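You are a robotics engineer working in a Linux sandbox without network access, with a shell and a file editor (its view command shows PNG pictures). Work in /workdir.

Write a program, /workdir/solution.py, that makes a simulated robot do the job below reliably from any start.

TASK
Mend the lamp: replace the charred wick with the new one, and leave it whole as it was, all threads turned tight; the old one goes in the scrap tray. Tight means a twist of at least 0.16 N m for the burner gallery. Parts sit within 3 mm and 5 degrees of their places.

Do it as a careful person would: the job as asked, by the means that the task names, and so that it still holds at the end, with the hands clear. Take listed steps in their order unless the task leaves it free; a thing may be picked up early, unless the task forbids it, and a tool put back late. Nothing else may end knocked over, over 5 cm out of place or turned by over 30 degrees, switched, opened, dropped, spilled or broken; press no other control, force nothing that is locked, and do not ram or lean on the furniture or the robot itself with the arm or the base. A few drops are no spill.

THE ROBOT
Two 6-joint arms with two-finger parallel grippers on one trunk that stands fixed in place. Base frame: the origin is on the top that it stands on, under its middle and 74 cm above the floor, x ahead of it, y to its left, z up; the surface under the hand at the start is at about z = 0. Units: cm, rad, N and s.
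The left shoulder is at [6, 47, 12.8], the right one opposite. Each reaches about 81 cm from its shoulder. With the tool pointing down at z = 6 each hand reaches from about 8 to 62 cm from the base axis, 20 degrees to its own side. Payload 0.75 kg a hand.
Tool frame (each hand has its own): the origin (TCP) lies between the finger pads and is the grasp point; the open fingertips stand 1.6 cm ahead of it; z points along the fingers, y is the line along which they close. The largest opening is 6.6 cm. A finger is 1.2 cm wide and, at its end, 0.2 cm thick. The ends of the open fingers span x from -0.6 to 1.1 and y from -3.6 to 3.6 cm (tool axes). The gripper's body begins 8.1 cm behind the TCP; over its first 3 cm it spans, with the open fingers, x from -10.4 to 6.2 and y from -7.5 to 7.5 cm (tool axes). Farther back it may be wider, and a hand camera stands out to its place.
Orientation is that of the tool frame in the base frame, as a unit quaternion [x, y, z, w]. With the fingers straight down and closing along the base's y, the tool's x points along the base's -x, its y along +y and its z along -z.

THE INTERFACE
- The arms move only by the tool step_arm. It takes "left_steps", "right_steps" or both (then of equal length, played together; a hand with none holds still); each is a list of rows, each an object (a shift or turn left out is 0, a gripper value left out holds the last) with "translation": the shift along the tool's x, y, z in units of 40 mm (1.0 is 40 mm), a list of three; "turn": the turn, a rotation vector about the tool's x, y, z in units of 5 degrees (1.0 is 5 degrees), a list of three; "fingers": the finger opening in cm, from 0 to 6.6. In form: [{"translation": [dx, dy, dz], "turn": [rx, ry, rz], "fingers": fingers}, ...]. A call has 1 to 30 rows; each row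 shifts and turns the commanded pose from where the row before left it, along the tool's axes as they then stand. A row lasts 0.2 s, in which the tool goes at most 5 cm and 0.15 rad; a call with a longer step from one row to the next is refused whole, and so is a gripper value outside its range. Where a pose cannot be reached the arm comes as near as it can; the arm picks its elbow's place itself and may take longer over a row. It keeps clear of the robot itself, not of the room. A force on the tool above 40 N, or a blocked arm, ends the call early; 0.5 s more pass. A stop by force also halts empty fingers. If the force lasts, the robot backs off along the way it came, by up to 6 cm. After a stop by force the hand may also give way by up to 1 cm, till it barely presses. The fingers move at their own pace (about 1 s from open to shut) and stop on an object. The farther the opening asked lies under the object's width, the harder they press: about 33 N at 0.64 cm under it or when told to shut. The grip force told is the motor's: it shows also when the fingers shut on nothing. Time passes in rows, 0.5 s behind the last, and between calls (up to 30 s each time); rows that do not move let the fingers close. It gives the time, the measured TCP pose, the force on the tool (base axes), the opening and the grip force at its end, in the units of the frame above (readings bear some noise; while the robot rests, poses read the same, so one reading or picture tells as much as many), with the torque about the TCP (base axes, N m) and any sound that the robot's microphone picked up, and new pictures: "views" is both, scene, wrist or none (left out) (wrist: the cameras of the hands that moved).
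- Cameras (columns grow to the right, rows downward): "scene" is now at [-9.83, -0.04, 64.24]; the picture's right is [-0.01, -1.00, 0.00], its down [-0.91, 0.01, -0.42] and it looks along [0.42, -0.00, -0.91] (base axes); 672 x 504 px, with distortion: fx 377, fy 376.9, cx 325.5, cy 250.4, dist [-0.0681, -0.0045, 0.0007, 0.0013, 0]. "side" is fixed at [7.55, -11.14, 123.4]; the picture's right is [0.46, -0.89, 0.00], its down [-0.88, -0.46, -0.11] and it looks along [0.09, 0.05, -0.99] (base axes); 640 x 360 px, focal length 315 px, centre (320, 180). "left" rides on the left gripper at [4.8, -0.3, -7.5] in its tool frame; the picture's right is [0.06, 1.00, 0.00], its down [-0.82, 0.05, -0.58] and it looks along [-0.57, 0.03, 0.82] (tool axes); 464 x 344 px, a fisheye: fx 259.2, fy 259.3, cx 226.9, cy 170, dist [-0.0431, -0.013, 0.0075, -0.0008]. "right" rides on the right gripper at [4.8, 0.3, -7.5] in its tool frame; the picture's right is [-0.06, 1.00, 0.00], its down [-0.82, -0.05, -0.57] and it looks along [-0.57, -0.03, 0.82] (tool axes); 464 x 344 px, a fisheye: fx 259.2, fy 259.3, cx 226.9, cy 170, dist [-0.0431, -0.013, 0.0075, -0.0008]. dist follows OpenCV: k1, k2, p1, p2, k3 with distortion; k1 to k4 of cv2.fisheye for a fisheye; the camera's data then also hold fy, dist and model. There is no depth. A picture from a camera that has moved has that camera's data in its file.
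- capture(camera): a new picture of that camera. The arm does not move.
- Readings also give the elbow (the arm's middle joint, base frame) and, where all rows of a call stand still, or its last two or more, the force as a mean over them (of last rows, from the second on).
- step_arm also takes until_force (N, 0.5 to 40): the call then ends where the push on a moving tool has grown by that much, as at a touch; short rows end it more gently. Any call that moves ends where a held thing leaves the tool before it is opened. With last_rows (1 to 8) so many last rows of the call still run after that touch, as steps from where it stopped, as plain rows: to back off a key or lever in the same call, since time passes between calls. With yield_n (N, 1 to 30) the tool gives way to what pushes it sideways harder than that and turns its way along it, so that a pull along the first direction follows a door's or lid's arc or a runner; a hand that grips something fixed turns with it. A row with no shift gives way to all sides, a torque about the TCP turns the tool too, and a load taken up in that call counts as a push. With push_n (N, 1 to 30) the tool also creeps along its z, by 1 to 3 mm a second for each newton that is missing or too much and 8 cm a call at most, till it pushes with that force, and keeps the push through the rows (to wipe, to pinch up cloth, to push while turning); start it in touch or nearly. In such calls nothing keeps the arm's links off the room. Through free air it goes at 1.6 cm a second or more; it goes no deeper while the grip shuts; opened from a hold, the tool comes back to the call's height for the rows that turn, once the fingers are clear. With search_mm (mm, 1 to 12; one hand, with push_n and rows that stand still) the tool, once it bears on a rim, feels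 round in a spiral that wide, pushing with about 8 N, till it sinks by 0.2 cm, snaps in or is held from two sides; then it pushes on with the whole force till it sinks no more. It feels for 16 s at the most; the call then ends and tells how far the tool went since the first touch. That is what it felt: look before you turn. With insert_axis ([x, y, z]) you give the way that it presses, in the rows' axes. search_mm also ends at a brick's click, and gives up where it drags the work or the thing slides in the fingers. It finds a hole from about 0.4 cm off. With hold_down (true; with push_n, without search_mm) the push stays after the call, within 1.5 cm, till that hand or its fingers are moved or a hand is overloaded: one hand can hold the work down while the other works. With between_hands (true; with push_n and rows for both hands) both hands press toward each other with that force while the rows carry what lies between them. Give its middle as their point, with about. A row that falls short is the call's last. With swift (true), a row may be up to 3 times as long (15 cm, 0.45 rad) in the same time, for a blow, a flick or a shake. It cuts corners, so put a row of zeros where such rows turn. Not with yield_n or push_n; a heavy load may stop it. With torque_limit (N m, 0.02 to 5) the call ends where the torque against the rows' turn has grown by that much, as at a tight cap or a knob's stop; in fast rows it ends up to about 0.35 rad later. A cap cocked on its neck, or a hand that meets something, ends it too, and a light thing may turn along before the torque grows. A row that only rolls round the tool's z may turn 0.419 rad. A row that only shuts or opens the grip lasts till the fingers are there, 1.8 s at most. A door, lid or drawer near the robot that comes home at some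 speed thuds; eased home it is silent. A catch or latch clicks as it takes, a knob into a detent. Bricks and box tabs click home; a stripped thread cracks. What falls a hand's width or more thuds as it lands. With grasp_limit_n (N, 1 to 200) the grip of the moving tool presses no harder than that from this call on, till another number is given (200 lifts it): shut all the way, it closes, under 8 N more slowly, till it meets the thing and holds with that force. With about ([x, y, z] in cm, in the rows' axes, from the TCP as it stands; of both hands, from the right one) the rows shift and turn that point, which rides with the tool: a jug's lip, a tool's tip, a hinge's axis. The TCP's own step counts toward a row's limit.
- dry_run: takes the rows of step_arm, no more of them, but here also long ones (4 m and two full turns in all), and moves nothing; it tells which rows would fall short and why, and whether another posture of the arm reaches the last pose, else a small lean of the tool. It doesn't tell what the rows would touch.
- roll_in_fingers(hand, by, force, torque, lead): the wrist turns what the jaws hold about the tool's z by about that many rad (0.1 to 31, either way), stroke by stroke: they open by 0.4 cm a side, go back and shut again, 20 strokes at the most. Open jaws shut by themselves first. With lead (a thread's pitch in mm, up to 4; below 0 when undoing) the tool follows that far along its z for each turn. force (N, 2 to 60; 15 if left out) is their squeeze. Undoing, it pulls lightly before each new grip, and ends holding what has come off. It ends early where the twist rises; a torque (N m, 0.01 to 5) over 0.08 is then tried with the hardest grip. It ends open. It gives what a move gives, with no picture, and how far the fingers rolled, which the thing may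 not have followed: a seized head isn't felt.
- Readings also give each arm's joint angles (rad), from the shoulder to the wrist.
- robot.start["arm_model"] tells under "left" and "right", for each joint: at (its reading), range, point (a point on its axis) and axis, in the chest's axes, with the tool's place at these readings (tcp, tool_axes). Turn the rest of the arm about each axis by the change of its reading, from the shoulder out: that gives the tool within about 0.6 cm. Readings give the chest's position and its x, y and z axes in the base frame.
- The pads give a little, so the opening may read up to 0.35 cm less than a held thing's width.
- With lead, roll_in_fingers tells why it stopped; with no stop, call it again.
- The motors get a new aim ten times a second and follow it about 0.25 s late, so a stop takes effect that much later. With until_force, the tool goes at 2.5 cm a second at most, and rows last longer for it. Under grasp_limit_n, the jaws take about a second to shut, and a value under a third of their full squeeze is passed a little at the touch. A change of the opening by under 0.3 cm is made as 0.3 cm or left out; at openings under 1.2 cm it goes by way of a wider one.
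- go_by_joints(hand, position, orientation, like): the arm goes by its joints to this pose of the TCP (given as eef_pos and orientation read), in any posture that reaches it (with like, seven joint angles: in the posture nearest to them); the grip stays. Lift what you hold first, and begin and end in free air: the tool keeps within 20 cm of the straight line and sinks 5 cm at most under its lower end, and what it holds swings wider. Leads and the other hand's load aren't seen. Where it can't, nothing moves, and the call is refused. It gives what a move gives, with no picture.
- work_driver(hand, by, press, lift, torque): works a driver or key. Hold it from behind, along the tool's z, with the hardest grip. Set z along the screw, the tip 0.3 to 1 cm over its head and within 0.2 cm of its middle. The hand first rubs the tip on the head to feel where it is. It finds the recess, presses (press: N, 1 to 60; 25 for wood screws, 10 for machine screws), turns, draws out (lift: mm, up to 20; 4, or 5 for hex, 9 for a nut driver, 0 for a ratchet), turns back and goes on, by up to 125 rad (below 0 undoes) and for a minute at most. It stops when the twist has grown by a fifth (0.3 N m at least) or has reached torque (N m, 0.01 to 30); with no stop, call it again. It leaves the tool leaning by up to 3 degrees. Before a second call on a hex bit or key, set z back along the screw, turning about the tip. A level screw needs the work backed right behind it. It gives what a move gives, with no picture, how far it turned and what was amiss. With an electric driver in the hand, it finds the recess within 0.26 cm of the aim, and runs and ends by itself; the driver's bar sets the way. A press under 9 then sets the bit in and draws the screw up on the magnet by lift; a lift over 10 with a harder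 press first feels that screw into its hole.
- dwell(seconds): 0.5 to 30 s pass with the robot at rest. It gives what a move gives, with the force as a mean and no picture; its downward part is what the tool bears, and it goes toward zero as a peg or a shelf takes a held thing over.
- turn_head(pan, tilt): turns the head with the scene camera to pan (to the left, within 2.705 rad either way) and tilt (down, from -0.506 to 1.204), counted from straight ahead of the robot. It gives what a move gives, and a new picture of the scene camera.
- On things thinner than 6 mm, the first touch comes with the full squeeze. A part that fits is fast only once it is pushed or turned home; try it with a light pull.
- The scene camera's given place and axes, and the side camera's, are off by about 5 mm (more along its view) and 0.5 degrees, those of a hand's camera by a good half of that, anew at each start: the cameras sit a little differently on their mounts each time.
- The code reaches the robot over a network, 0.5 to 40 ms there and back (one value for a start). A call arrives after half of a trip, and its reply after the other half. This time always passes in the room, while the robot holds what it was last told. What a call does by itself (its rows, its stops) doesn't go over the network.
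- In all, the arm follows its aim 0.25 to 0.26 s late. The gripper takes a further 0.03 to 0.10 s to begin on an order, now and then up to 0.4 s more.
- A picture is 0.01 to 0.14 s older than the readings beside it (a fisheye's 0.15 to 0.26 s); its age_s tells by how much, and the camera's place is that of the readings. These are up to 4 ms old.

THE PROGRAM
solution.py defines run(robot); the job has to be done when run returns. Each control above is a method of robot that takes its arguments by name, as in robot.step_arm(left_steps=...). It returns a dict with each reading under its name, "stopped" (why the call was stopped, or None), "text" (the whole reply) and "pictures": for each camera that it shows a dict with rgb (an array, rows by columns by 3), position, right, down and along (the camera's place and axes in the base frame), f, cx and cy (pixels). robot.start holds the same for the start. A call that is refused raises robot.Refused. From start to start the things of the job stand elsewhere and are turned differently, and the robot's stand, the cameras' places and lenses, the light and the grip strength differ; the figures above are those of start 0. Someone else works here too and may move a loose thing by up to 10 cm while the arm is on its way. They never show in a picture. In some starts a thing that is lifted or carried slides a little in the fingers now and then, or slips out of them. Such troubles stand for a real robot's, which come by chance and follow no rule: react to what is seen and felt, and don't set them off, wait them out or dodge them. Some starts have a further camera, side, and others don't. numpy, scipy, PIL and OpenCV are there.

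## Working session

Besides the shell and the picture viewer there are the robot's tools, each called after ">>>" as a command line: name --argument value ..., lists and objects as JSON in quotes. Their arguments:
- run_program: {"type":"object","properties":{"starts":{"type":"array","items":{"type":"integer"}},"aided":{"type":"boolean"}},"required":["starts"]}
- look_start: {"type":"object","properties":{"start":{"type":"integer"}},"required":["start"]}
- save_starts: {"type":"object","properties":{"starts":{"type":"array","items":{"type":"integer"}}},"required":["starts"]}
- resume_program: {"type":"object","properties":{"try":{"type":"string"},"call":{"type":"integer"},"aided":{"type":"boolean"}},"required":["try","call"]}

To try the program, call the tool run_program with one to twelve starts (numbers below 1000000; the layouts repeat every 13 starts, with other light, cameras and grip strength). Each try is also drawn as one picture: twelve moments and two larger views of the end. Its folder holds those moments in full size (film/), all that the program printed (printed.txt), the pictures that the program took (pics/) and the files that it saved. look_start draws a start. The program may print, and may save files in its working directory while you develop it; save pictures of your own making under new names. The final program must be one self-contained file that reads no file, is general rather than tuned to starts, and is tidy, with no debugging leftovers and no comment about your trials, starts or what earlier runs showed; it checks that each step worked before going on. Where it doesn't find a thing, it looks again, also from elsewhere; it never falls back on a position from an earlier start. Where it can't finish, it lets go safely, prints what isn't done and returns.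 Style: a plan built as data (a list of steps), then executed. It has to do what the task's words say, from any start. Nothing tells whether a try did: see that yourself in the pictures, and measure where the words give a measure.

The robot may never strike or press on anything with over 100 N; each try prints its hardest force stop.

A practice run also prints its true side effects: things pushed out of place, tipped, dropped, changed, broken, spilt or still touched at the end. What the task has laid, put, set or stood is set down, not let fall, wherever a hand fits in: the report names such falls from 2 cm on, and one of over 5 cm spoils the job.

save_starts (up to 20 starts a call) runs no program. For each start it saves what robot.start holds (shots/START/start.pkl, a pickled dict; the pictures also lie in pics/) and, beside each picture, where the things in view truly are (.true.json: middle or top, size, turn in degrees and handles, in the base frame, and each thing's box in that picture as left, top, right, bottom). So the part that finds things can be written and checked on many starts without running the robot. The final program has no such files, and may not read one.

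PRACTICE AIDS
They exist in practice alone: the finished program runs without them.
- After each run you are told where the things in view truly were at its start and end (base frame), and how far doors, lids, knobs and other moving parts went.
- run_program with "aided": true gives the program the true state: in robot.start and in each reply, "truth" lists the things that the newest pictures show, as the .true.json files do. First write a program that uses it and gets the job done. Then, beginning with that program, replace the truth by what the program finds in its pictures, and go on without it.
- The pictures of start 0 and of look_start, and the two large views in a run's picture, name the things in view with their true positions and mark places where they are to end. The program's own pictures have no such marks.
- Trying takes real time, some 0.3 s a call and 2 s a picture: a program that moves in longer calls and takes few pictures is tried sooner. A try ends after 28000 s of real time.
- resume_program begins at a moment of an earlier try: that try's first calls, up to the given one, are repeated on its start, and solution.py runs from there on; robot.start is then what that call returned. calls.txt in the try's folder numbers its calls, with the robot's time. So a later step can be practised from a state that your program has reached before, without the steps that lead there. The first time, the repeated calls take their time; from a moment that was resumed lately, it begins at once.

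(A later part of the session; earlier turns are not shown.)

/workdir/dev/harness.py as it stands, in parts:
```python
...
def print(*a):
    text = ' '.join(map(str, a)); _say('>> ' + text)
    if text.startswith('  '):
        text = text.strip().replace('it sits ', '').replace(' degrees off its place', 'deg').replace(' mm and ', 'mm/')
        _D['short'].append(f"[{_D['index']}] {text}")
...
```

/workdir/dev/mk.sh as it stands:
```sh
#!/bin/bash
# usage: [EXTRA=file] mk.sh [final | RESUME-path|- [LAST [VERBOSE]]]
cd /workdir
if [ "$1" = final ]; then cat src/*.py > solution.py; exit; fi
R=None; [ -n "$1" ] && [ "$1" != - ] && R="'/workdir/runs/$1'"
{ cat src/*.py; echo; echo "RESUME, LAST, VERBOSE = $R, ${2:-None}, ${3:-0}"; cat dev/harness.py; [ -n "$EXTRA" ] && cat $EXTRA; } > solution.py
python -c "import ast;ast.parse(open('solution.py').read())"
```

View /workdir/runs/059_start117/film.png

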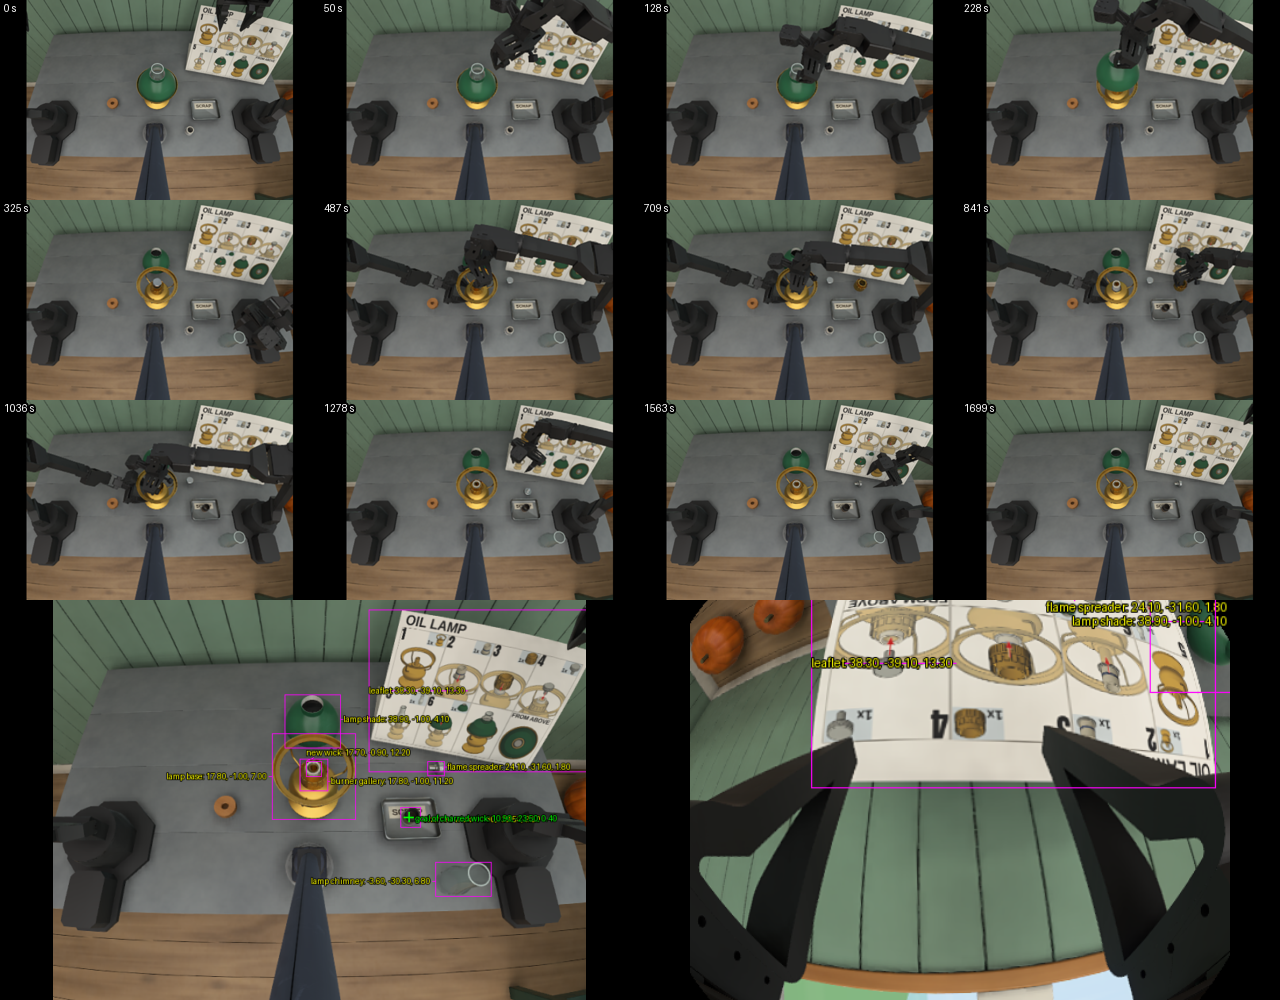

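```bash
cd /workdir && ls runs/059_start117 && ls runs/059_start117/pics | grep png | tail -45 | tr '\n' ' '; cat dev/pv.py; sed -n 640,746p runs/059_start117/calls.txt | grep -v step_arm; cat src/e_room.py
```

```text
calls.txt
film
film.png
pics
printed.txt
solution.py
467_right.png 470_right.png 477_right.png 485_right.png 488_right.png 492_right.png 531_right.png 534_right.png 587_right.png 636_right.png 692_right.png 745_right.png 748_right.png 757_right.png 759_right.png 763_right.png 766_right.png 769_right.png 772_right.png 776_right.png 779_right.png 782_right.png 785_right.png 794_right.png 797_right.png 826_right.png 829_right.png 832_right.png 836_right.png 840_scene.png 844_right.png 847_right.png 850_right.png 853_right.png 857_scene.png 861_right.png 864_right.png 867_right.png 870_right.png 874_scene.png 878_right.png 881_right.png 884_right.png 889_scene.png 895_scene.png from lib import *
ims=[]
for k in sys.argv[1:]:
    if '/' in k: d=rdir(k); continue
    f=glob.glob(f'{d}/pics/{int(k):03d}_*.png')[0]; im=cv2.imread(f)
    im=im[::-1,::-1].copy() if 'right' in f.split('/')[-1] or 'left' in f.split('/')[-1] else cv2.resize(im,(464,344),interpolation=cv2.INTER_AREA)
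    ims.append(label(im,d.split('start')[-1]+' '+f.split('/')[-1]))
montage(ims,3)
699 1245.6 s go_by_joints
# ---------------------------------------------------------------- room to move

# Upright cylinders (radius, bottom, top) round the lamp's axis and the robot's fixed parts.
BASE_BULK = [(6.3, 0, 9), (8.3, 7.5, 14)]
ARM_STAND = [(11.5, 0, 2), (7, 0, 17)]
TRUNK = [(5.5, 0, 6), (4.3, 0, 12)]
MAST_BALLS = np.vstack([np.linspace((0, 0, 10, 3), (-17.5, 0, 54, 3), 20), (-16, 0, 63, 10)])
MARGINS = (3.0, 2.0, 1.0)                        # cm that a route keeps clear, best first
SWEEP = np.array([45, 45, 35, 15, 20, 5])        # about how many cm the hand sweeps for a rad of each joint


def bulk_of(shape, bottom=0.0):
    """Stacked cylinders (radius, bottom, top) that hold a shape."""
    cuts = np.linspace(0, shape.height, 4 if shape.radius > 4 else 2)
    radii, heights = shape.circles.T
    return [(radii[heights >= low - 1].max(), bottom + low, bottom + high) for low, high in zip(cuts, cuts[1:])]


def balls_of(shape, pose):
    """Points (balls without radius) round a shape in a pose."""
    points = [r * level(azimuth) + z * UP for r, low, high in bulk_of(shape)
              for z in np.linspace(low, high, 2 + int((high - low) / 3))
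              for azimuth in np.arange(0, 360, 360 / (6 + int(r)))]
    return np.c_[pose.foot + points @ frame_along(pose.axis).T, np.zeros(len(points))]


def prism(centre, yaw, half_width, section):
    """The sides of a prism that lies along a yaw; its section lists (depth, height) corners."""
    return ConvexHull([centre + along * level(yaw) + depth * level(yaw + 90) + height * UP
                       for along in (-half_width, half_width) for depth, height in section]).equations


class Room:
    """What an arm has to keep clear of."""

    def __init__(self):
        self.cylinders, self.balls, self.hulls = np.array([(0, 0, *cylinder) for cylinder in TRUNK]), MAST_BALLS, []

    def add_cylinders(self, centre, cylinders):
        self.cylinders = np.vstack([self.cylinders] + [(*centre[:2], *cylinder) for cylinder in cylinders])

    def add_balls(self, centres, radii):
        self.balls = np.vstack([self.balls, np.c_[centres, radii]])

    def clearance(self, centres, radii, floor=True):
        """The least gap between a set of balls (or each of a batch of sets) and the room."""
        x, y, r, low, high = self.cylinders.T
        aside = np.hypot(centres[..., :1] - x, centres[..., 1:2] - y) - r
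        over = np.maximum(low - centres[..., 2:], centres[..., 2:] - high)
        to_cylinders = np.hypot(np.maximum(aside, 0), np.maximum(over, 0)) + np.minimum(np.maximum(aside, over), 0)
        to_balls = cdist(centres.reshape(-1, 3), self.balls[:, :3]) - self.balls[:, 3]
        gaps = [to_cylinders.min(-1), to_balls.min(1).reshape(centres.shape[:-1])]
        gaps += [-depth_in(hull, centres) for hull in self.hulls] + [centres[..., 2]] * floor
        return (np.min(gaps, 0) - radii).min(-1)

    def screening(self, picture, bench):
        """The picture with only what it shows of the open bench."""
        ends = picture.on_level(np.stack(np.meshgrid(*[np.arange(2.5, size, 6) for size in picture.size]), -1), 0)
        shares = np.linspace(0, 1, 30)[:, None] ** 2 * min(0.9, 30 / picture.place[2])
        points = ends[..., None, :] + shares * (picture.place - ends)[..., None, :]
        return picture.masked((self.clearance(points, 0, False) < 0) | (depth_in(bench, ends) < 0.5))


def waypoints(chain, ends):
    """Three sets of postures on a grid round the ends, with the tool held as at either end, or halfway."""
    places = chain.pose(ends)[0]
    headings, reaches = chain.heading(places), norm(flat(chain.shoulder) - places * [1, 1, 0], axis=1)
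    grid = np.stack(np.meshgrid(np.r_[headings, headings.min() - 14:headings.max() + 15:10], np.r_[reaches, 22:57:7],
                                np.r_[places[:, 2] + 2, 12:45:5]), -1).reshape(-1, 3)
    stops = flat(chain.shoulder) + [reach * level(heading) + height * UP for heading, reach, height in grid]
    for model in np.linspace(*ends, 3):
        place, frame = chain.pose(model)
        swing = np.radians(grid[:, :1] - chain.heading(place))
        q, miss = chain.solve(stops, turn_by(swing * UP) @ frame, model + chain.sense * swing * np.eye(6)[0])
        yield q[(miss < 0.3) & (np.abs(q[:, 4]) > 1.5 * STRAIGHT)]


def shortest_route(sets, free):
    """Corners of a short free way from the first node of the first set to its second one, or None."""
    nodes = np.vstack(sets)
    lengths = [cdist(nodes * SWEEP, each * SWEEP) for each in sets if len(each)]
    near = np.hstack([np.argsort(np.argsort(block, axis=1), axis=1) < 24 for block in lengths])
    near[:, :2] = False
    lengths = np.hstack(lengths)
    costs = csr_matrix((2 + lengths + lengths ** 2 / 30) * (near | near.T))
    for _ in range(200):
        onward, route = dijkstra(costs, indices=1, return_predecessors=True, limit=900)[1], [0]
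        while onward[route[-1]] >= 0:
            route.append(onward[route[-1]])
        if route[-1] != 1:
            return None
        blocked = [(a, b) for a, b in zip(route, route[1:]) if not free(nodes[a], nodes[b])]
        for a, b in blocked:
            costs[a, b] = costs[b, a] = 999
        if not blocked:
            corners = [0]
            while corners[-1] != 1:
                corners.append(next(b for b in route[::-1] if free(nodes[corners[-1]], nodes[b])))
            return list(nodes[corners[1:]])
    return None


def plan_route(arm, goal, room, load):
    """Corners, in joint angles, by which the arm gets to the goal clear of the room; or None."""
    chain, ends = arm.chain, np.array([arm.q, goal])

    def gaps(q):
        return room.clearance(*chain.balls(q, arm.opening, load))

    def free(a, b):
        path = np.linspace(a, b, int(norm((a - b) * SWEEP) / 1.5) + 2)
        need = np.min(end_gaps - 0.3 + 0.12 * cdist(chain.pose(path)[0], places), axis=1)
        return (gaps(path) > np.minimum(need, margin)).all()

    places, end_gaps, margin = chain.pose(ends)[0], gaps(ends), MARGINS[0]
    if free(*ends):
        return [goal]
    sets = [(q, gaps(q)) for q in waypoints(chain, ends) if len(q)]
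    for margin in MARGINS:
        corners = shortest_route([ends] + [q[gap > margin] for q, gap in sets], free)
        if corners:
            break
    return corners


def eased_path(start, corners, pace):
    """Rows of joint angles through the corners, slowing down at each."""
    path = []
    for a, b in zip([start] + corners, corners):
        span = max(norm((b - a) * [50, 50, 40, 20, 25, 0]), 20 * abs(b - a)[5])
        shares = np.linspace(0, 1, int(1.5 * span / pace) + 2)[1:, None]
        path += list(a + shares ** 2 * (3 - 2 * shares) * (b - a))
    return path
```

```bash
cd /workdir && dev/mk.sh - None 0 && wc -l solution.py
```

```text
2001 solution.py
```

>>> run_program --starts '[117,122]' --aided true

```text
start 117: the program ran to its end; ended at 1482 s after 886 calls; force stops 0; side effects: none; picture: runs/060_start117/film.png
truly, at the start (base frame, cm): lamp base middle [17.8, -1.2, 7.0], turned -109.0 degrees; new wick middle [1.2, -15.1, 1.8], turned -102.0 degrees; lamp chimney middle [17.8, -1.2, 17.9], turned -109.0 degrees; lamp shade middle [17.8, -1.2, 17.3], turned -109.0 degrees; burner gallery middle [17.8, -1.2, 11.2], turned -109.0 degrees; flame spreader middle [17.8, -1.2, 13.9], turned -109.0 degrees; scrap top [10.9, -23.5, 0.4], turned -89.0 degrees; leaflet middle [38.3, -39.1, 13.3], turned -102.0 degrees; scrap tray middle [10.9, -23.5, 1.1], turned -89.0 degrees
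truly, at the end (base frame, cm): lamp base middle [17.8, -1.1, 7.0], turned -109.0 degrees; new wick middle [17.8, -1.2, 12.2], turned -167.0 degrees; lamp chimney middle [17.7, -1.1, 17.9], turned -114.0 degrees; lamp shade middle [17.8, -1.2, 17.3], turned -113.0 degrees; burner gallery middle [17.8, -1.1, 11.2], turned -137.0 degrees; flame spreader middle [17.8, -1.1, 13.9], turned -111.0 degrees; charred wick middle [11.2, -23.4, 2.2], turned -105.0 degrees; scrap top [10.9, -23.5, 0.4], turned -89.0 degrees; leaflet middle [38.3, -39.1, 13.3], turned -102.0 degrees
[10] 1.0mm/0.7deg | [11] 0.4mm/0.5deg | [12] the twist is 0.33 N m; 0.8mm/0.5deg | [13] 1.1mm/1.0deg | [15] 0.7mm/0.1deg | [16] 1.0mm/0.7deg
ALL DONE 886 calls 1482.4 s, cpu 52

start 122: the program ran to its end; ended at 1485 s after 878 calls; force stops 0; side effects: none; picture: runs/060_start122/film.png
truly, at the start (base frame, cm): lamp base middle [16.0, 3.3, 7.0], turned -95.0 degrees; new wick middle [0.8, -15.4, 1.8], turned -84.0 degrees; lamp chimney middle [16.0, 3.3, 17.9], turned -95.0 degrees; lamp shade middle [16.0, 3.3, 17.3], turned -95.0 degrees; burner gallery middle [16.0, 3.3, 11.2], turned -95.0 degrees; flame spreader middle [16.0, 3.3, 13.9], turned -95.0 degrees; scrap top [14.1, -19.5, 0.4], turned -61.0 degrees; scrap tray middle [14.1, -19.5, 1.1], turned -61.0 degrees; leaflet middle [39.4, -35.1, 13.3], turned -103.0 degrees; wooden holder middle [16.4, 31.2, 0.8], turned -94.0 degrees
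truly, at the end (base frame, cm): lamp base middle [16.2, 2.6, 7.0], turned -94.0 degrees; new wick middle [16.1, 2.7, 12.2], turned -171.0 degrees; lamp chimney middle [16.2, 2.6, 17.9], turned -95.0 degrees; lamp shade middle [16.3, 2.6, 17.3], turned -92.0 degrees; burner gallery middle [16.2, 2.6, 11.2], turned -117.0 degrees; flame spreader middle [16.2, 2.6, 13.9], turned -95.0 degrees; charred wick middle [14.1, -19.4, 2.2], turned -101.0 degrees; scrap top [14.1, -19.5, 0.4], turned -61.0 degrees; leaflet middle [39.4, -35.1, 13.3], turned -103.0 degrees; wooden holder middle [16.4, 31.2, 0.8], turned -94.0 degrees
[10] 1.0mm/0.5deg | [11] 0.3mm/0.4deg | [12] the twist is 0.30 N m; 0.5mm/0.2deg | [13] 1.5mm/0.6deg | [15] 0.9mm/0.2deg | [16] 1.2mm/0.4deg
ALL DONE 878 calls 1485.3 s, cpu 56
```

```bash
cd /workdir && cp /tmp/solution_v8.py solution.py && cd dev && python pv.py 59/117 745 748 757 759 763 766 769 772 776 779 782 785 && cp ../view/a.png ../view/b.png; python pv.py 59/117 794 797 826 829 832 836 840 844 847 850 853 857; cat ../runs/059_start117/printed.txt | tail -12; sed -n 690,746p ../runs/059_start117/calls.txt | tr '\n' ';' | sed 's/ s step_arm//g'
```

```text
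screw the burner gallery tight
  the twist is 0.31 N m; it sits 0.8 mm and 0.7 degrees off its place
press the flame spreader in
  it found no way there; nothing moved
  it found no way there; nothing moved
  it found no way there; nothing moved
  it found no way there; nothing moved
put down what is in the hand
let go of the lamp's foot
stand clear
  the right arm does not follow
NOT DONE: press the flame spreader in; let go of the lamp's foot; put the chimney on; put the shade on; see that the charred wick is still in the tray; stand clear
690 1219.2;691 1220.0;692 1227.0;693 1230.3;694 1231.1;695 1233.8;696 1236.0;697 1238.1;698 1244.4;699 1245.6 s go_by_joints;700 1252.2;701 1256.6;702 1259.8;703 1260.5;704 1265.8;705 1266.6;706 1273.2;707 1277.7;708 1278.4;709 1294.0;710 1295.3;711 1296.0;712 1302.6;713 1304.3;714 1305.1;715 1311.6;716 1318.2;717 1318.9;718 1341.8;719 1345.9;720 1346.6;721 1353.3;722 1354.6;723 1355.3;724 1361.9;725 1368.0;726 1368.8;727 1383.9;728 1388.0;729 1388.8;730 1390.5;731 1391.6;732 1392.8;733 1394.9;734 1396.0;735 1397.4;736 1398.3;737 1400.4;738 1401.2;739 1411.7;740 1416.2;741 1417.0;742 1418.1;743 1419.2;744 1420.3;745 1421.5;746 1422.6;
```

View /workdir/view/b.png

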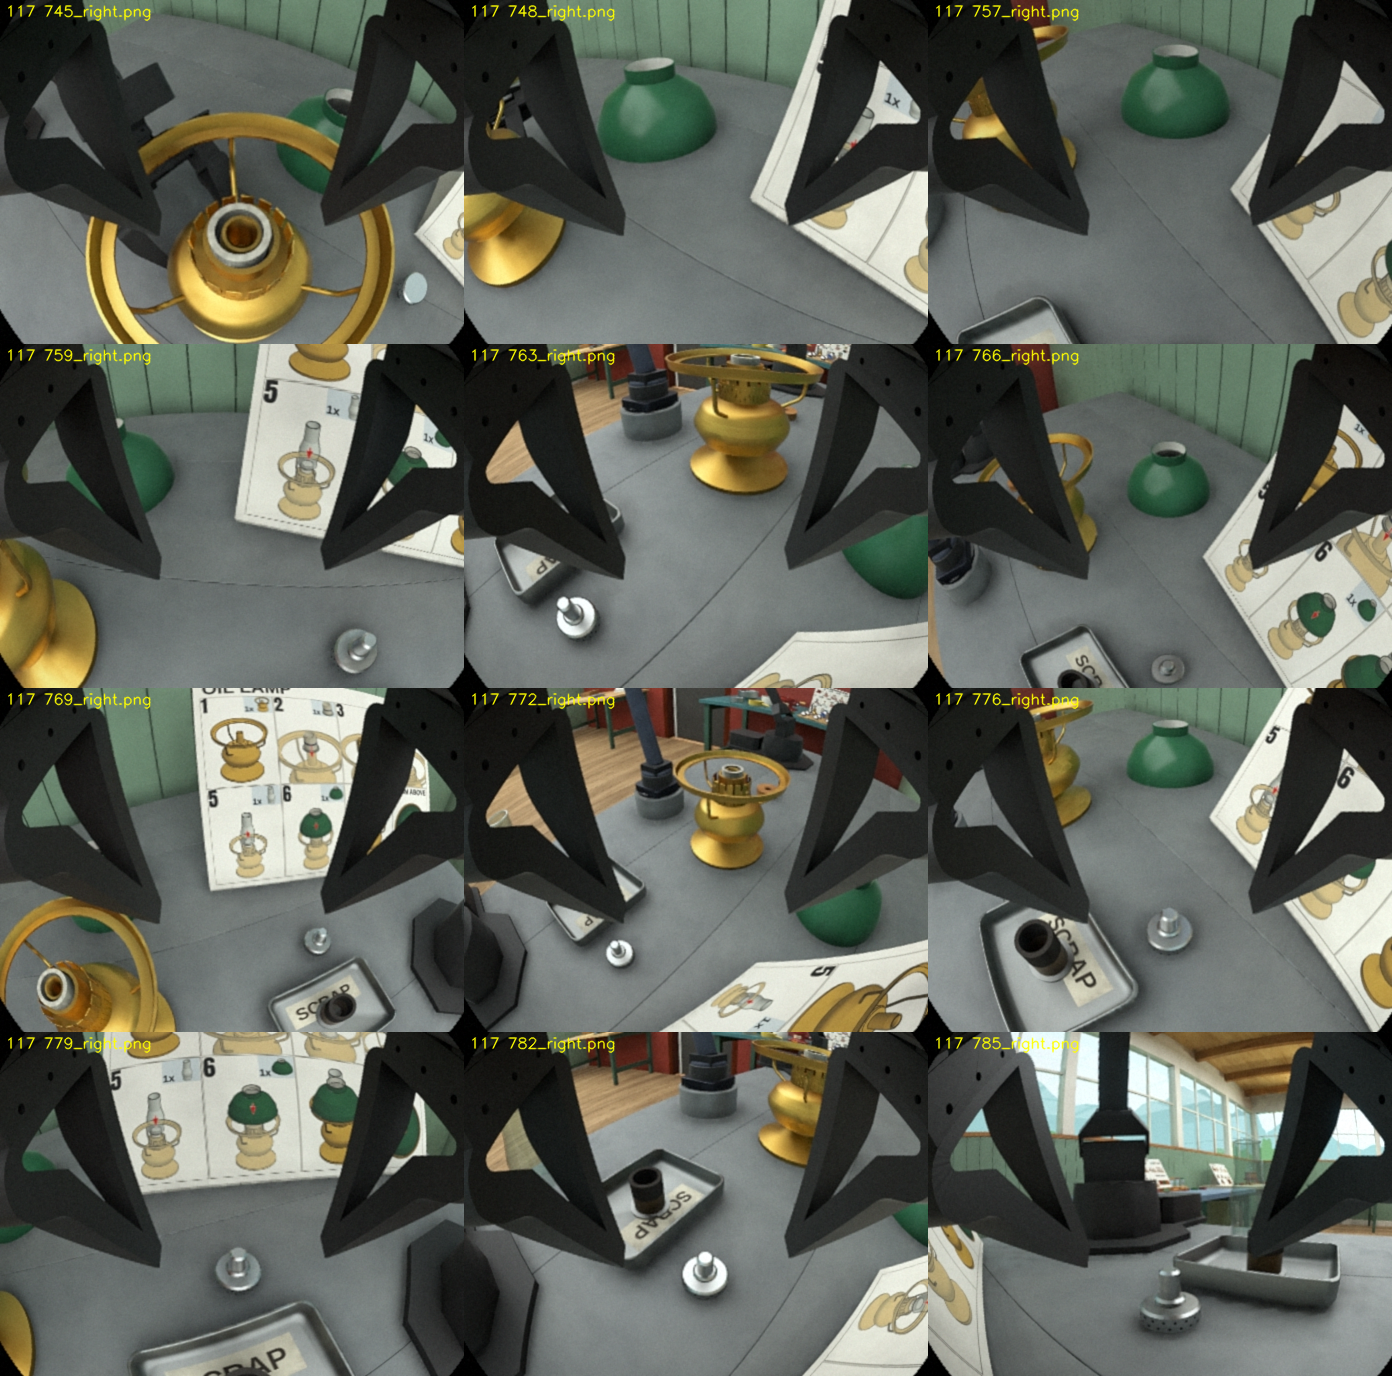

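View /workdir/view/a.png

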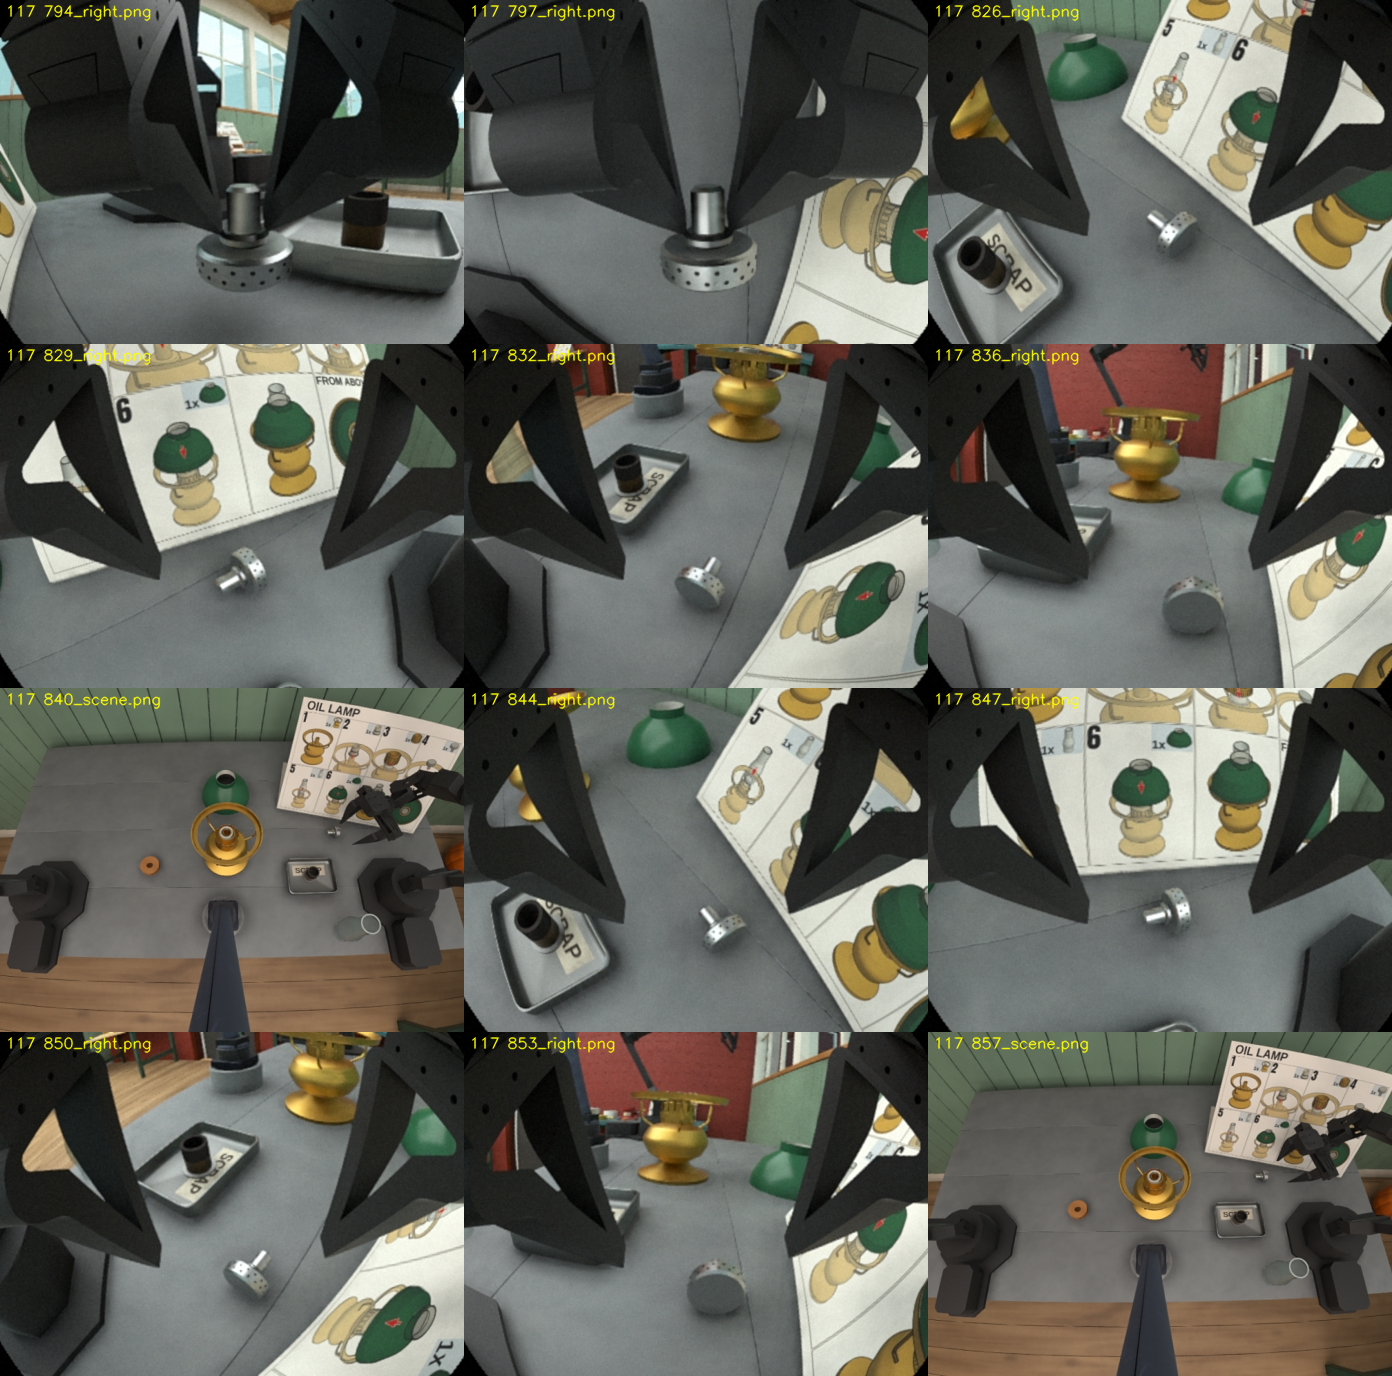

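```bash
cd /workdir && ls runs/059_start122/pics | grep png | tail -32 | tr '\n' ' '; echo; ls shots | tr '\n' ' '; echo; tail -150 runs/059_start122/calls.txt | tr '\n' ';' | sed 's/ s step_arm//g'
```

```text
421_right.png 459_right.png 461_right.png 465_right.png 473_right.png 475_right.png 515_right.png 518_right.png 571_right.png 622_right.png 675_right.png 738_right.png 741_right.png 744_right.png 751_right.png 754_right.png 783_right.png 793_right.png 797_right.png 804_right.png 807_right.png 813_right.png 819_right.png 860_right.png 862_right.png 866_right.png 873_right.png 876_right.png 964_scene.png 966_right.png 980_right.png 982_right.png 
0 1 10 11 12 13 14 15 16 17 18 19 2 20 21 22 23 24 25 26 27 28 29 3 30 31 32 4 40 41 42 43 44 45 46 47 5 58 6 61 62 63 64 65 66 67 68 69 7 70 72 8 9 
854 1434.9;855 1436.0;856 1437.2;857 1438.3;858 1439.4;859 1440.6;860 1441.7;861 1442.8;862 1444.0;863 1445.1;864 1446.2;865 1447.3;866 1448.5;867 1449.6;868 1450.7;869 1451.9;870 1453.0;871 1454.1;872 1455.3;873 1456.4;874 1457.5;875 1458.7;876 1459.8;877 1460.9;878 1462.0;879 1463.2;880 1464.3;881 1465.5;882 1466.6;883 1467.7;884 1468.8;885 1470.0;886 1471.1;887 1472.2;888 1473.4;889 1474.5;890 1475.6;891 1476.8;892 1477.9;893 1479.0;894 1480.4;895 1481.6;896 1482.7;897 1483.6;898 1484.5;899 1486.7;900 1488.2;901 1489.6;902 1490.9;903 1492.2;904 1493.8;905 1494.9;906 1494.9 s capture;907 1498.1;908 1498.8;909 1502.7;910 1504.8;911 1506.4;912 1507.3;913 1508.4;914 1510.0;915 1511.9;916 1513.8;917 1515.8;918 1517.7;919 1518.8;920 1520.0;921 1521.9;922 1522.6;923 1525.1;924 1525.8;925 1527.4;926 1528.6;927 1529.7;928 1530.8;929 1532.0;930 1533.1;931 1534.2;932 1535.3;933 1536.5;934 1537.6;935 1538.7;936 1539.9;937 1541.0;938 1542.1;939 1543.3;940 1544.4;941 1545.5;942 1546.7;943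 1547.8;944 1548.9;945 1550.0;946 1551.2;947 1552.3;948 1553.4;949 1554.6;950 1555.7;951 1556.8;952 1558.0;953 1559.1;954 1560.2;955 1561.4;956 1562.5;957 1563.6;958 1564.8;959 1565.9;960 1567.0;961 1568.2;962 1569.3;963 1570.4;964 1571.5;965 1572.7;966 1573.8;967 1574.9;968 1576.1;969 1577.2;970 1578.3;971 1579.5;972 1580.6;973 1581.7;974 1582.8;975 1584.0;976 1585.1;977 1586.2;978 1587.4;979 1588.5;980 1589.6;981 1590.8;982 1591.9;983 1593.0;984 1594.2;985 1595.3;986 1596.4;987 1597.5;988 1598.7;989 1599.8;990 1600.9;991 1602.1;992 1603.2;993 1604.3;994 1605.3;995 1606.2;996 1608.3;997 1609.9;998 1612.6;999 1613.3;1000 1619.8;1001 1620.5;1002 1627.7;1003 1631.2;
```

```bash
cd /workdir && cat src/c_things.py; ls dev
```

```text
# ---------------------------------------------------------------- the things of the job

BASE = Shape(
    [(0, 0, 'vague'), (6.15, 0), (6.21, 0.45, 'brass'), (2.3, 1.98), (2.4, 2.66), (4.01, 3.59), (4.89, 4.47),
     (5.51, 5.66), (5.52, 6.36), (4.8, 7.96), (4.2, 8.45), (2.84, 8.95), (2.0, 9.2, 'vague'), (2.05, 10.4),
     (0.99, 10.4, 'brass'), (0.97, 13.77, 'gilt'), (0.76, 13.76, 'dark'), (0.76, 10.5), (0, 10.5)],
    [(6.87, 13.03, 'brass'), (7.98, 12.98), (8.24, 14.0), (7.8, 13.23), (6.87, 13.05)])
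HOLDER = Shape([(0, 0, 'vague'), (2.6, 0, 'brass'), (2.6, 1.6), (0.75, 1.6, 'plain'), (0, 1.6)])
TRAY_PATTERN = [(-8, 8, -6.5, 6.5, -0.15), (-7, 7, -5.6, 5.6, -0.5), (-5.8, 5.8, -4.4, 4.6, 0.15),
                (-4.5, 4.5, 0.45, 3.55, 1.0), (-3.7, 3.7, 1.3, 2.7, 0.35)]
LEAFLET_SHEET = (42, 30.5, 60)
LEAFLET_PRISM = (22.5, [(-0.8, 0), (14, 27), (16, 27), (19.5, 0)])
TRAY_PRISM = (6.5, [(-5, 0), (-5, 2.2), (5, 2.2), (5, 0)])
TRAY_FLOOR = 0.4


@dataclass(eq=False)
class Part:
    name: str
    shape: Shape
    home: float       # height of its foot on the lamp
    entry: float      # height of its foot where it first meets the lamp
    grip: float       # height above its foot at which it is taken
    bite: tuple       # the point of the tool that goes there
    width: float      # what the jaws read on it
    squeeze: float    # N
    leans: tuple      # leans of the tool that suit it, best first
    rests: tuple      # tilts at which it may come to rest on the bench
    perches: tuple = ()     # and across the lamp
    slack: float = 0.3      # cm off its seat from which it is seated anew
    drift: float = 0.0      # cm by which the soft wrist carries it outward as it touches down
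    fallen: Shape = None    # how it looks from any side, where `shape` leaves too much out

    def held_from(self, pose, frames):
        """Where the tool stands when it holds the part, by the end that is turned to it."""
        height = np.where(frames[..., 2] @ pose.axis < 0.1, self.grip, self.shape.height - self.grip + 0.4)
        return pose.at(height[..., None]) - frames @ self.bite

    def middle(self, pose):
        return pose.at(self.shape.height / 2)


SHADE = Part('shade', Shape(
    [(7.47, 0, 'green'), (7.27, 1.79), (6.67, 2.95), (5.76, 4.6), (4.2, 5.7), (2.88, 6.57), (2.93, 8.19),
     (2.71, 8.17, 'white'), (2.72, 6.55, 'plain'), (5.6, 4.6), (7.35, 0)]),
    home=13.2, entry=24.7, grip=7.5, bite=(0.3, 0, 1.0), width=5.85, squeeze=20, leans=(25, 32, 40),
    rests=(0,), perches=(0, 20, 40, 60), slack=0.2, drift=0.12)
CHIMNEY = Part('chimney', Shape(
    [(2.5, 0, 'mirror'), (2.65, 1.4), (2.97, 4.9), (2.58, 6.6), (2.07, 8.75), (2.04, 13.35, 'white'),
     (2.05, 13.5), (1.85, 13.5), (1.86, 13.33)]),
    home=11.2, entry=15.5, grip=11.8, bite=(0.3, 0, 0.5), width=4.0, squeeze=20, leans=(20, 28, 36),
    rests=(0, 96), perches=(0, 20, 40, 60, 80, 100, 120), slack=0.25)
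SPREADER = Part('flame spreader', Shape(
    [(0, 0, 'vague'), (0.68, 0), (0.7, 2.2), (1.77, 2.22, 'mirror'), (1.78, 3.1, 'bevel'), (1.64, 3.3, 'mirror'),
     (0, 3.3)]),
    home=12.2, entry=13.8, grip=2.8, bite=(0.35, 0, 0.7), width=3.45, squeeze=200, leans=(15, 22, 30),
    rests=(0, 59, 90, 180), fallen=Shape(
        [(0, 0, 'mirror'), (0.58, 0, 'bevel'), (0.58, 1.6, 'mirror'), (0.9, 1.7), (0.9, 1.9, 'vague'),
         (0.6, 2.1, 'mirror'), (1.7, 2.1, 'bevel'), (1.78, 2.2), (1.78, 3.2, 'mirror'), (1.64, 3.3), (0, 3.3)]))
GALLERY = Part('burner gallery', Shape(
    [(2.1, 0, 'vague'), (2.6, 0, 'brass'), (2.6, 1.7), (2.84, 3.36), (2.53, 1.7), (1.96, 1.7), (1.96, 3.98, 'gilt'),
     (1.64, 3.98, 'dark'), (1.6, 2.0, 'vague'), (1.6, 1.0), (2.1, 1.0), (2.1, 0)]),
    home=9.2, entry=14.0, grip=2.5, bite=(0, 0, 0), width=5.45, squeeze=200, leans=(0,), rests=(0, 90, 180))
OLD_WICK = Part('charred wick', Shape(
    [(1.15, 0, 'mirror'), (1.93, 0), (1.93, 0.22), (1.51, 0.27, 'brass'), (1.52, 1.91, 'dark'), (1.53, 3.55),
     (1.16, 3.55), (1.15, 0)]),
    home=10.4, entry=13.8, grip=2.8, bite=(0.35, 0, 0.7), width=2.98, squeeze=10, leans=(10, 20), rests=(0, 97, 180))
NEW_WICK = Part('new wick', Shape(
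    [(1.16, 0, 'vague'), (1.9, 0), (1.9, 0.2), (1.54, 0.2, 'plain'), (1.55, 1.67, 'blue'), (1.5, 1.87, 'plain'),
     (1.53, 3.55, 'white'), (1.16, 3.55, 'dark'), (1.14, 1.0, 'vague'), (1.16, 0)]),
    home=10.4, entry=13.8, grip=2.8, bite=(0.35, 0, 0.7), width=2.98, squeeze=10, leans=(10, 20, 30),
    rests=(0, 97, 180), fallen=Shape(
        [(1.16, 0, 'mirror'), (1.9, 0), (1.9, 0.2), (1.54, 0.2, 'bevel'), (1.55, 1.67, 'blue'), (1.5, 1.87, 'bevel'),
         (1.53, 3.55, 'white'), (1.16, 3.55, 'dark'), (1.14, 1.0, 'vague'), (1.16, 0)]))
WHOLE_LAMP = BASE.carrying(SHADE.shape, SHADE.home).carrying(CHIMNEY.shape, CHIMNEY.home)

THREAD_PITCH, THREAD_TURNS = 0.2, 3
TIGHT = 0.30          # N m above the running twist; the job asks for 0.16


M0.pkl
b1.py
b2.py
ba.py
ba2.py
ba3.py
ba4.py
base.py
bench.py
build.sh
crop.py
devrun.py
e1.py
e10.py
e11.py
e12.py
e13.py
e14.py
e15.py
e16.py
e17.py
e18.py
e19.py
e2.py
e20.py
e21.py
e22.py
e23.py
e24.py
e25.py
e3.py
e4.py
e5.py
e6.py
e7.py
e8.py
e9.py
ed.py
ev.py
fing.pkl
fingfit.py
fit.py
h1.py
hand.py
harness.py
k1.py
k2.py
k3.py
k4.py
k5.py
lampmove.py
lib.py
look1.py
look2.py
look3.py
look4.py
look5.py
look6.py
mask0.npy
mc.py
mix.py
mk.sh
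mock.py
mont.py
mv.py
obs0.pkl
pv.py
s1.py
s2.py
s3.py
s4.py
sh1.py
show.py
sol.py
t.py
t10.py
t11.py
t12.py
t13.py
t14.py
t15.py
t16.py
t17.py
t18.py
t19.py
t2.py
t20.py
t21.py
t22.py
t23.py
t24.py
t25.py
t26.py
t27.py
t28.py
t29.py
t3.py
t4.py
t5.py
t6.py
t7.py
t8.py
t9.py
u14.py
u21.py
x1.py
x2.py
x3.py
x4.py
```

```bash
cd /workdir/dev && python pv.py 59/122 862 866 873 876 964 966 980 982 $(ls ../runs/059_start122/pics | grep png | sed 's/_.*//' | awk '$1>=990' | tr '\n' ' '); ls ../runs/059_start122/pics | grep png | awk -F_ '$1>=900' | tr '\n' ' '; awk '/^== 16/,/^== 17/' ../runs/060_start122/detail.txt | sed -E 's/ +/ /g' | cut -c1-200; cat t29.py | head -40
```

```text
1058_right.png 1060_right.png 964_scene.png 966_right.png 980_right.png 982_right.png == 16 at call 778 t=1343.1 cpu=52
>> put the shade on
 way shade at [44.12 2.38 -0.18] axis [0. 0. 1.] grade 0 z [ 0.32 0.42 -0.85]
 [779] right travel [42.01 -0.36 13.42] z [ 0.32 0.42 -0.85] q [52. 27. 75. 2. 46. -3.] err [ 0.03 0.02 -0.1 ]
 sight2.0 #67 shade: at [44.13 2.38 3.88] moved [ 0.01 0.01 -0.04] tilt [0.19 0.24] n=235 share=0.98 | err [ 0.13 -0.32 -0.22] true tilt 0
 sight1.0 #68 shade: at [44.13 2.38 3.91] moved [-0.01 -0.02 0.03] tilt [0.23 0.25] n=299 share=0.96 | err [ 0.13 -0.32 -0.19] true tilt 0
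 [785] right jaws (0, 20) -> 5.73 F [-5.67 -6.59 0.64]
 sight0.8 #69 shade: at [44.14 2.4 6.34] moved [-0.04 0.04 0.01] tilt [-0.1 0.14] n=236 share=0.81 | err [ 0.14 -0.3 -0.16] true tilt 0
 [792] right travel [16.36 2.29 34.99] z [ 0.11 0.52 -0.84] q [78. 10. 58. 1. 78. -2.] err [-0.23 -0.16 0.44]
 sight0.8 #70 shade: at [16.13 2.18 31. ] moved [-0.03 -0.1 -0.03] tilt [-0.21 -1.14] n=247 share=0.85 | err [ 0.33 -0.22 0. ] true tilt 1
 sight0.8 #71 shade: at [16.47 2.24 30.34] moved [ 0. -0.01 0. ] tilt [0.14 0.13] n=247 share=0.85 | err [ 0.27 -0.26 -0.06] true tilt 0
 [867] right feel (-0.5, 1.5) past 0.01 off [0.58 1.25 0. ] mm F [1.11 8.67 6.49] w 5.66
 [870] right jaws (6.6,) -> 6.59 F [-0.44 -0.22 -1.16]
 [873] right travel [ 13.31 -12.29 30. ] z [ 0.03 0.14 -0.99] q [78. -5. 82. 2. 94. -3.] err [0.17 0.12 0.24]
 fit #72 lamp: at [16.45 2.38 6.96] moved [ 0.05 -0. -0.03] tilt [-0.02 -0.29] n=269 share=0.85 | err [ 0.25 -0.22 -0.04] true tilt 0
 fit #72 lamp: at [16.35 2.31 6.98] moved [-0.1 -0.07 0.02] tilt [ 0.04 -0.28] n=77 share=0.92 | err [ 0.15 -0.29 -0.02] true tilt 0
 fit #72 shade: at [16.48 2.31 17.28] moved [0.12 0.04 0. ] tilt [-0.04 0.37] n=148 share=0.78 | err [ 0.18 -0.29 -0.02] true tilt 0
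>> it sits 1.2 mm and 0.4 degrees off its place
== 17 at call 874 t=1467.3 cpu=56
from lib import *
import collections
P=load_src(); R=collections.defaultdict(list)
names={'lamp shade':P.SHADE,'lamp chimney':P.CHIMNEY,'burner gallery':P.GALLERY,'charred wick':P.OLD_WICK,'new wick':P.NEW_WICK}
for d in sorted(glob.glob('/workdir/runs/0[45]*/log.pkl')):
    run=d.split('/')[-2]; run=f"{int(run[:3])}/{run.split('start')[1]}"
    try: pics,_=log(P,run)
    except Exception as e: continue
    done=collections.Counter()
    for i,q in enumerate(pics):
        if q['side']!='right': continue
        for n,part in names.items():
            t=q['truth'].get(n)
            if not t or t['tilt']<30 or q['held']==part.name or t['centre'][2]>9 or done[n]>=3: continue
            pic=q['pic']; c=np.array(t['centre']); px=pic.pixels(c)
            if np.linalg.norm(c-pic.place)>24 or not pic.shows(px): continue
            s=P.sight(pic,part.shape,[P.Pose(P.flat(c)+r*P.UP,P.UP) for r in (0,-.4,.4)],4,(),0.7,2); done[n]+=1
            R[n].append((round(s.share,2),s.count,t['tilt'],run,i))
for n in R: print(n,len(R[n]),sorted(R[n],reverse=True)[:7])
```

View /workdir/view/a.png

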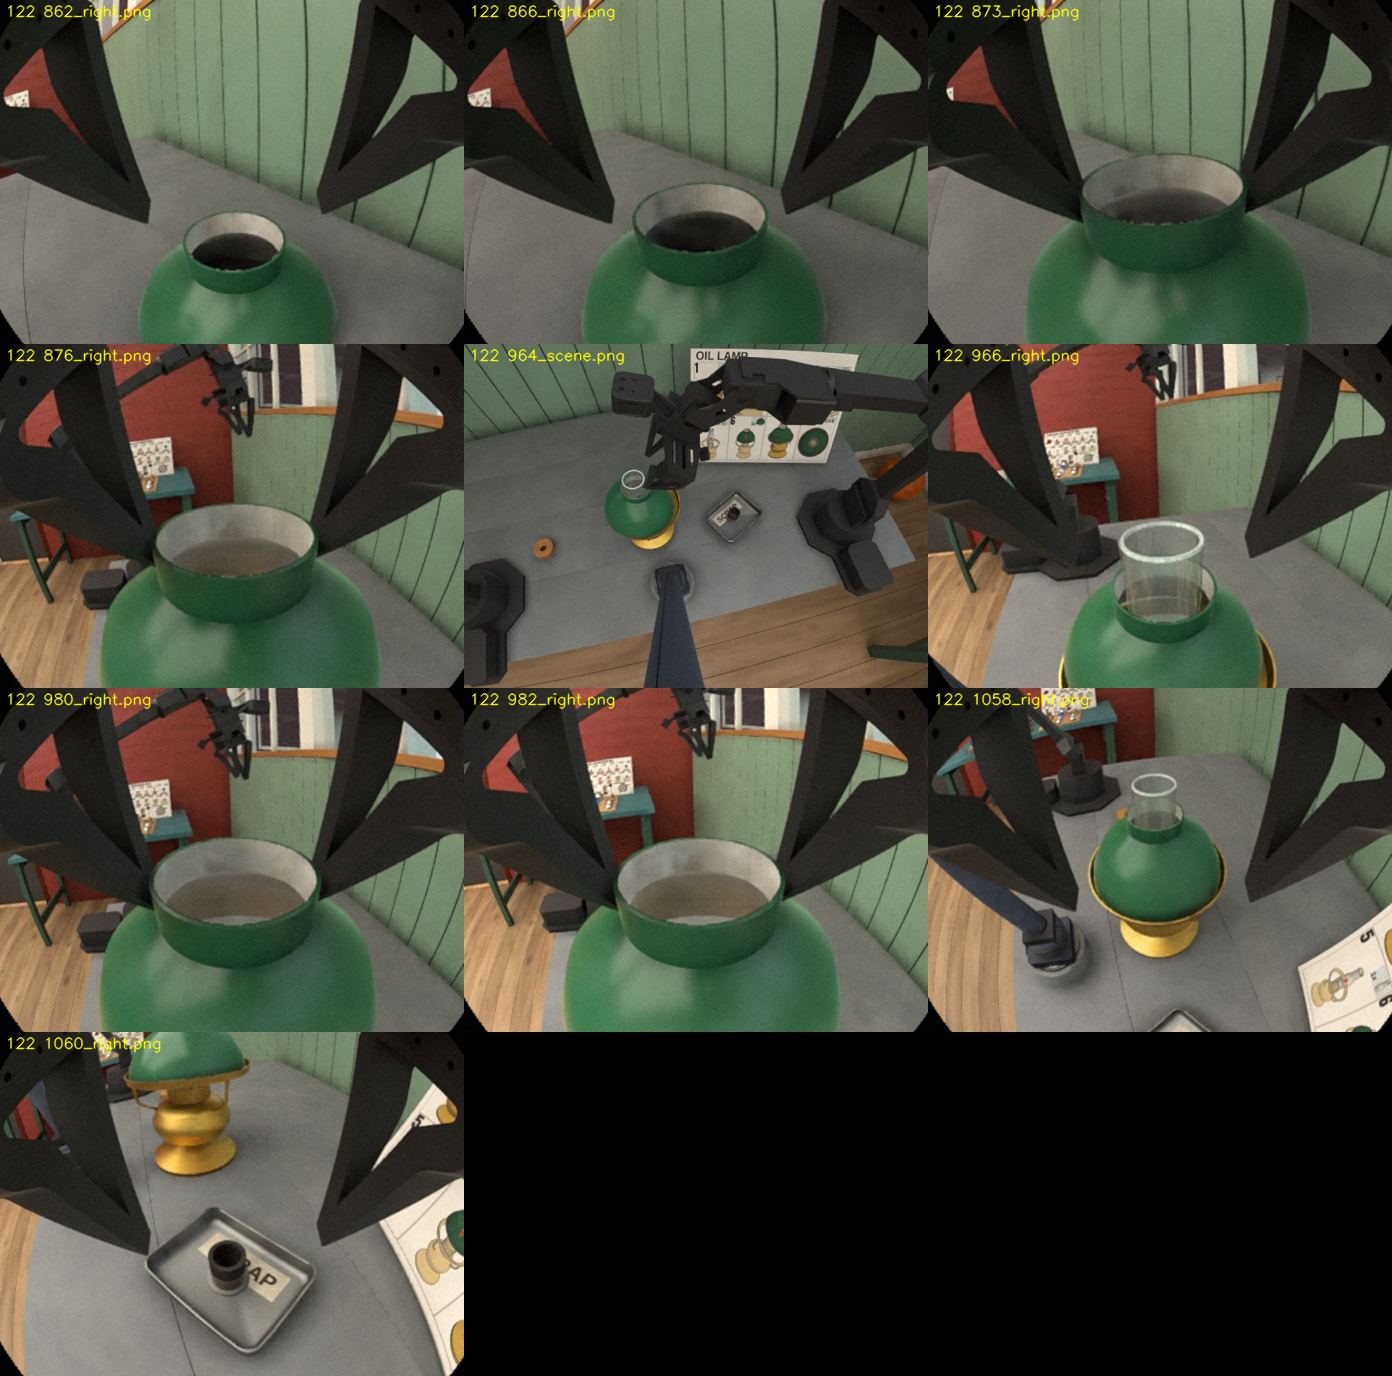

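```bash
cd /workdir && cat > solution.py <<'EOF'
def run(robot):
    print({k: v for k, v in robot.start.items() if k.startswith('right_') or k in ('t', 'stopped')})
    r = robot.step_arm(right_steps=[{}], views='both')
    print({k: v for k, v in r.items() if k.startswith('right_') or k in ('t', 'stopped')})
    print([(t['name'], t.get('centre'), t.get('tilt')) for t in r['truth'] if 'lamp' in t['name']])
EOF
```

```text
(no output)
```

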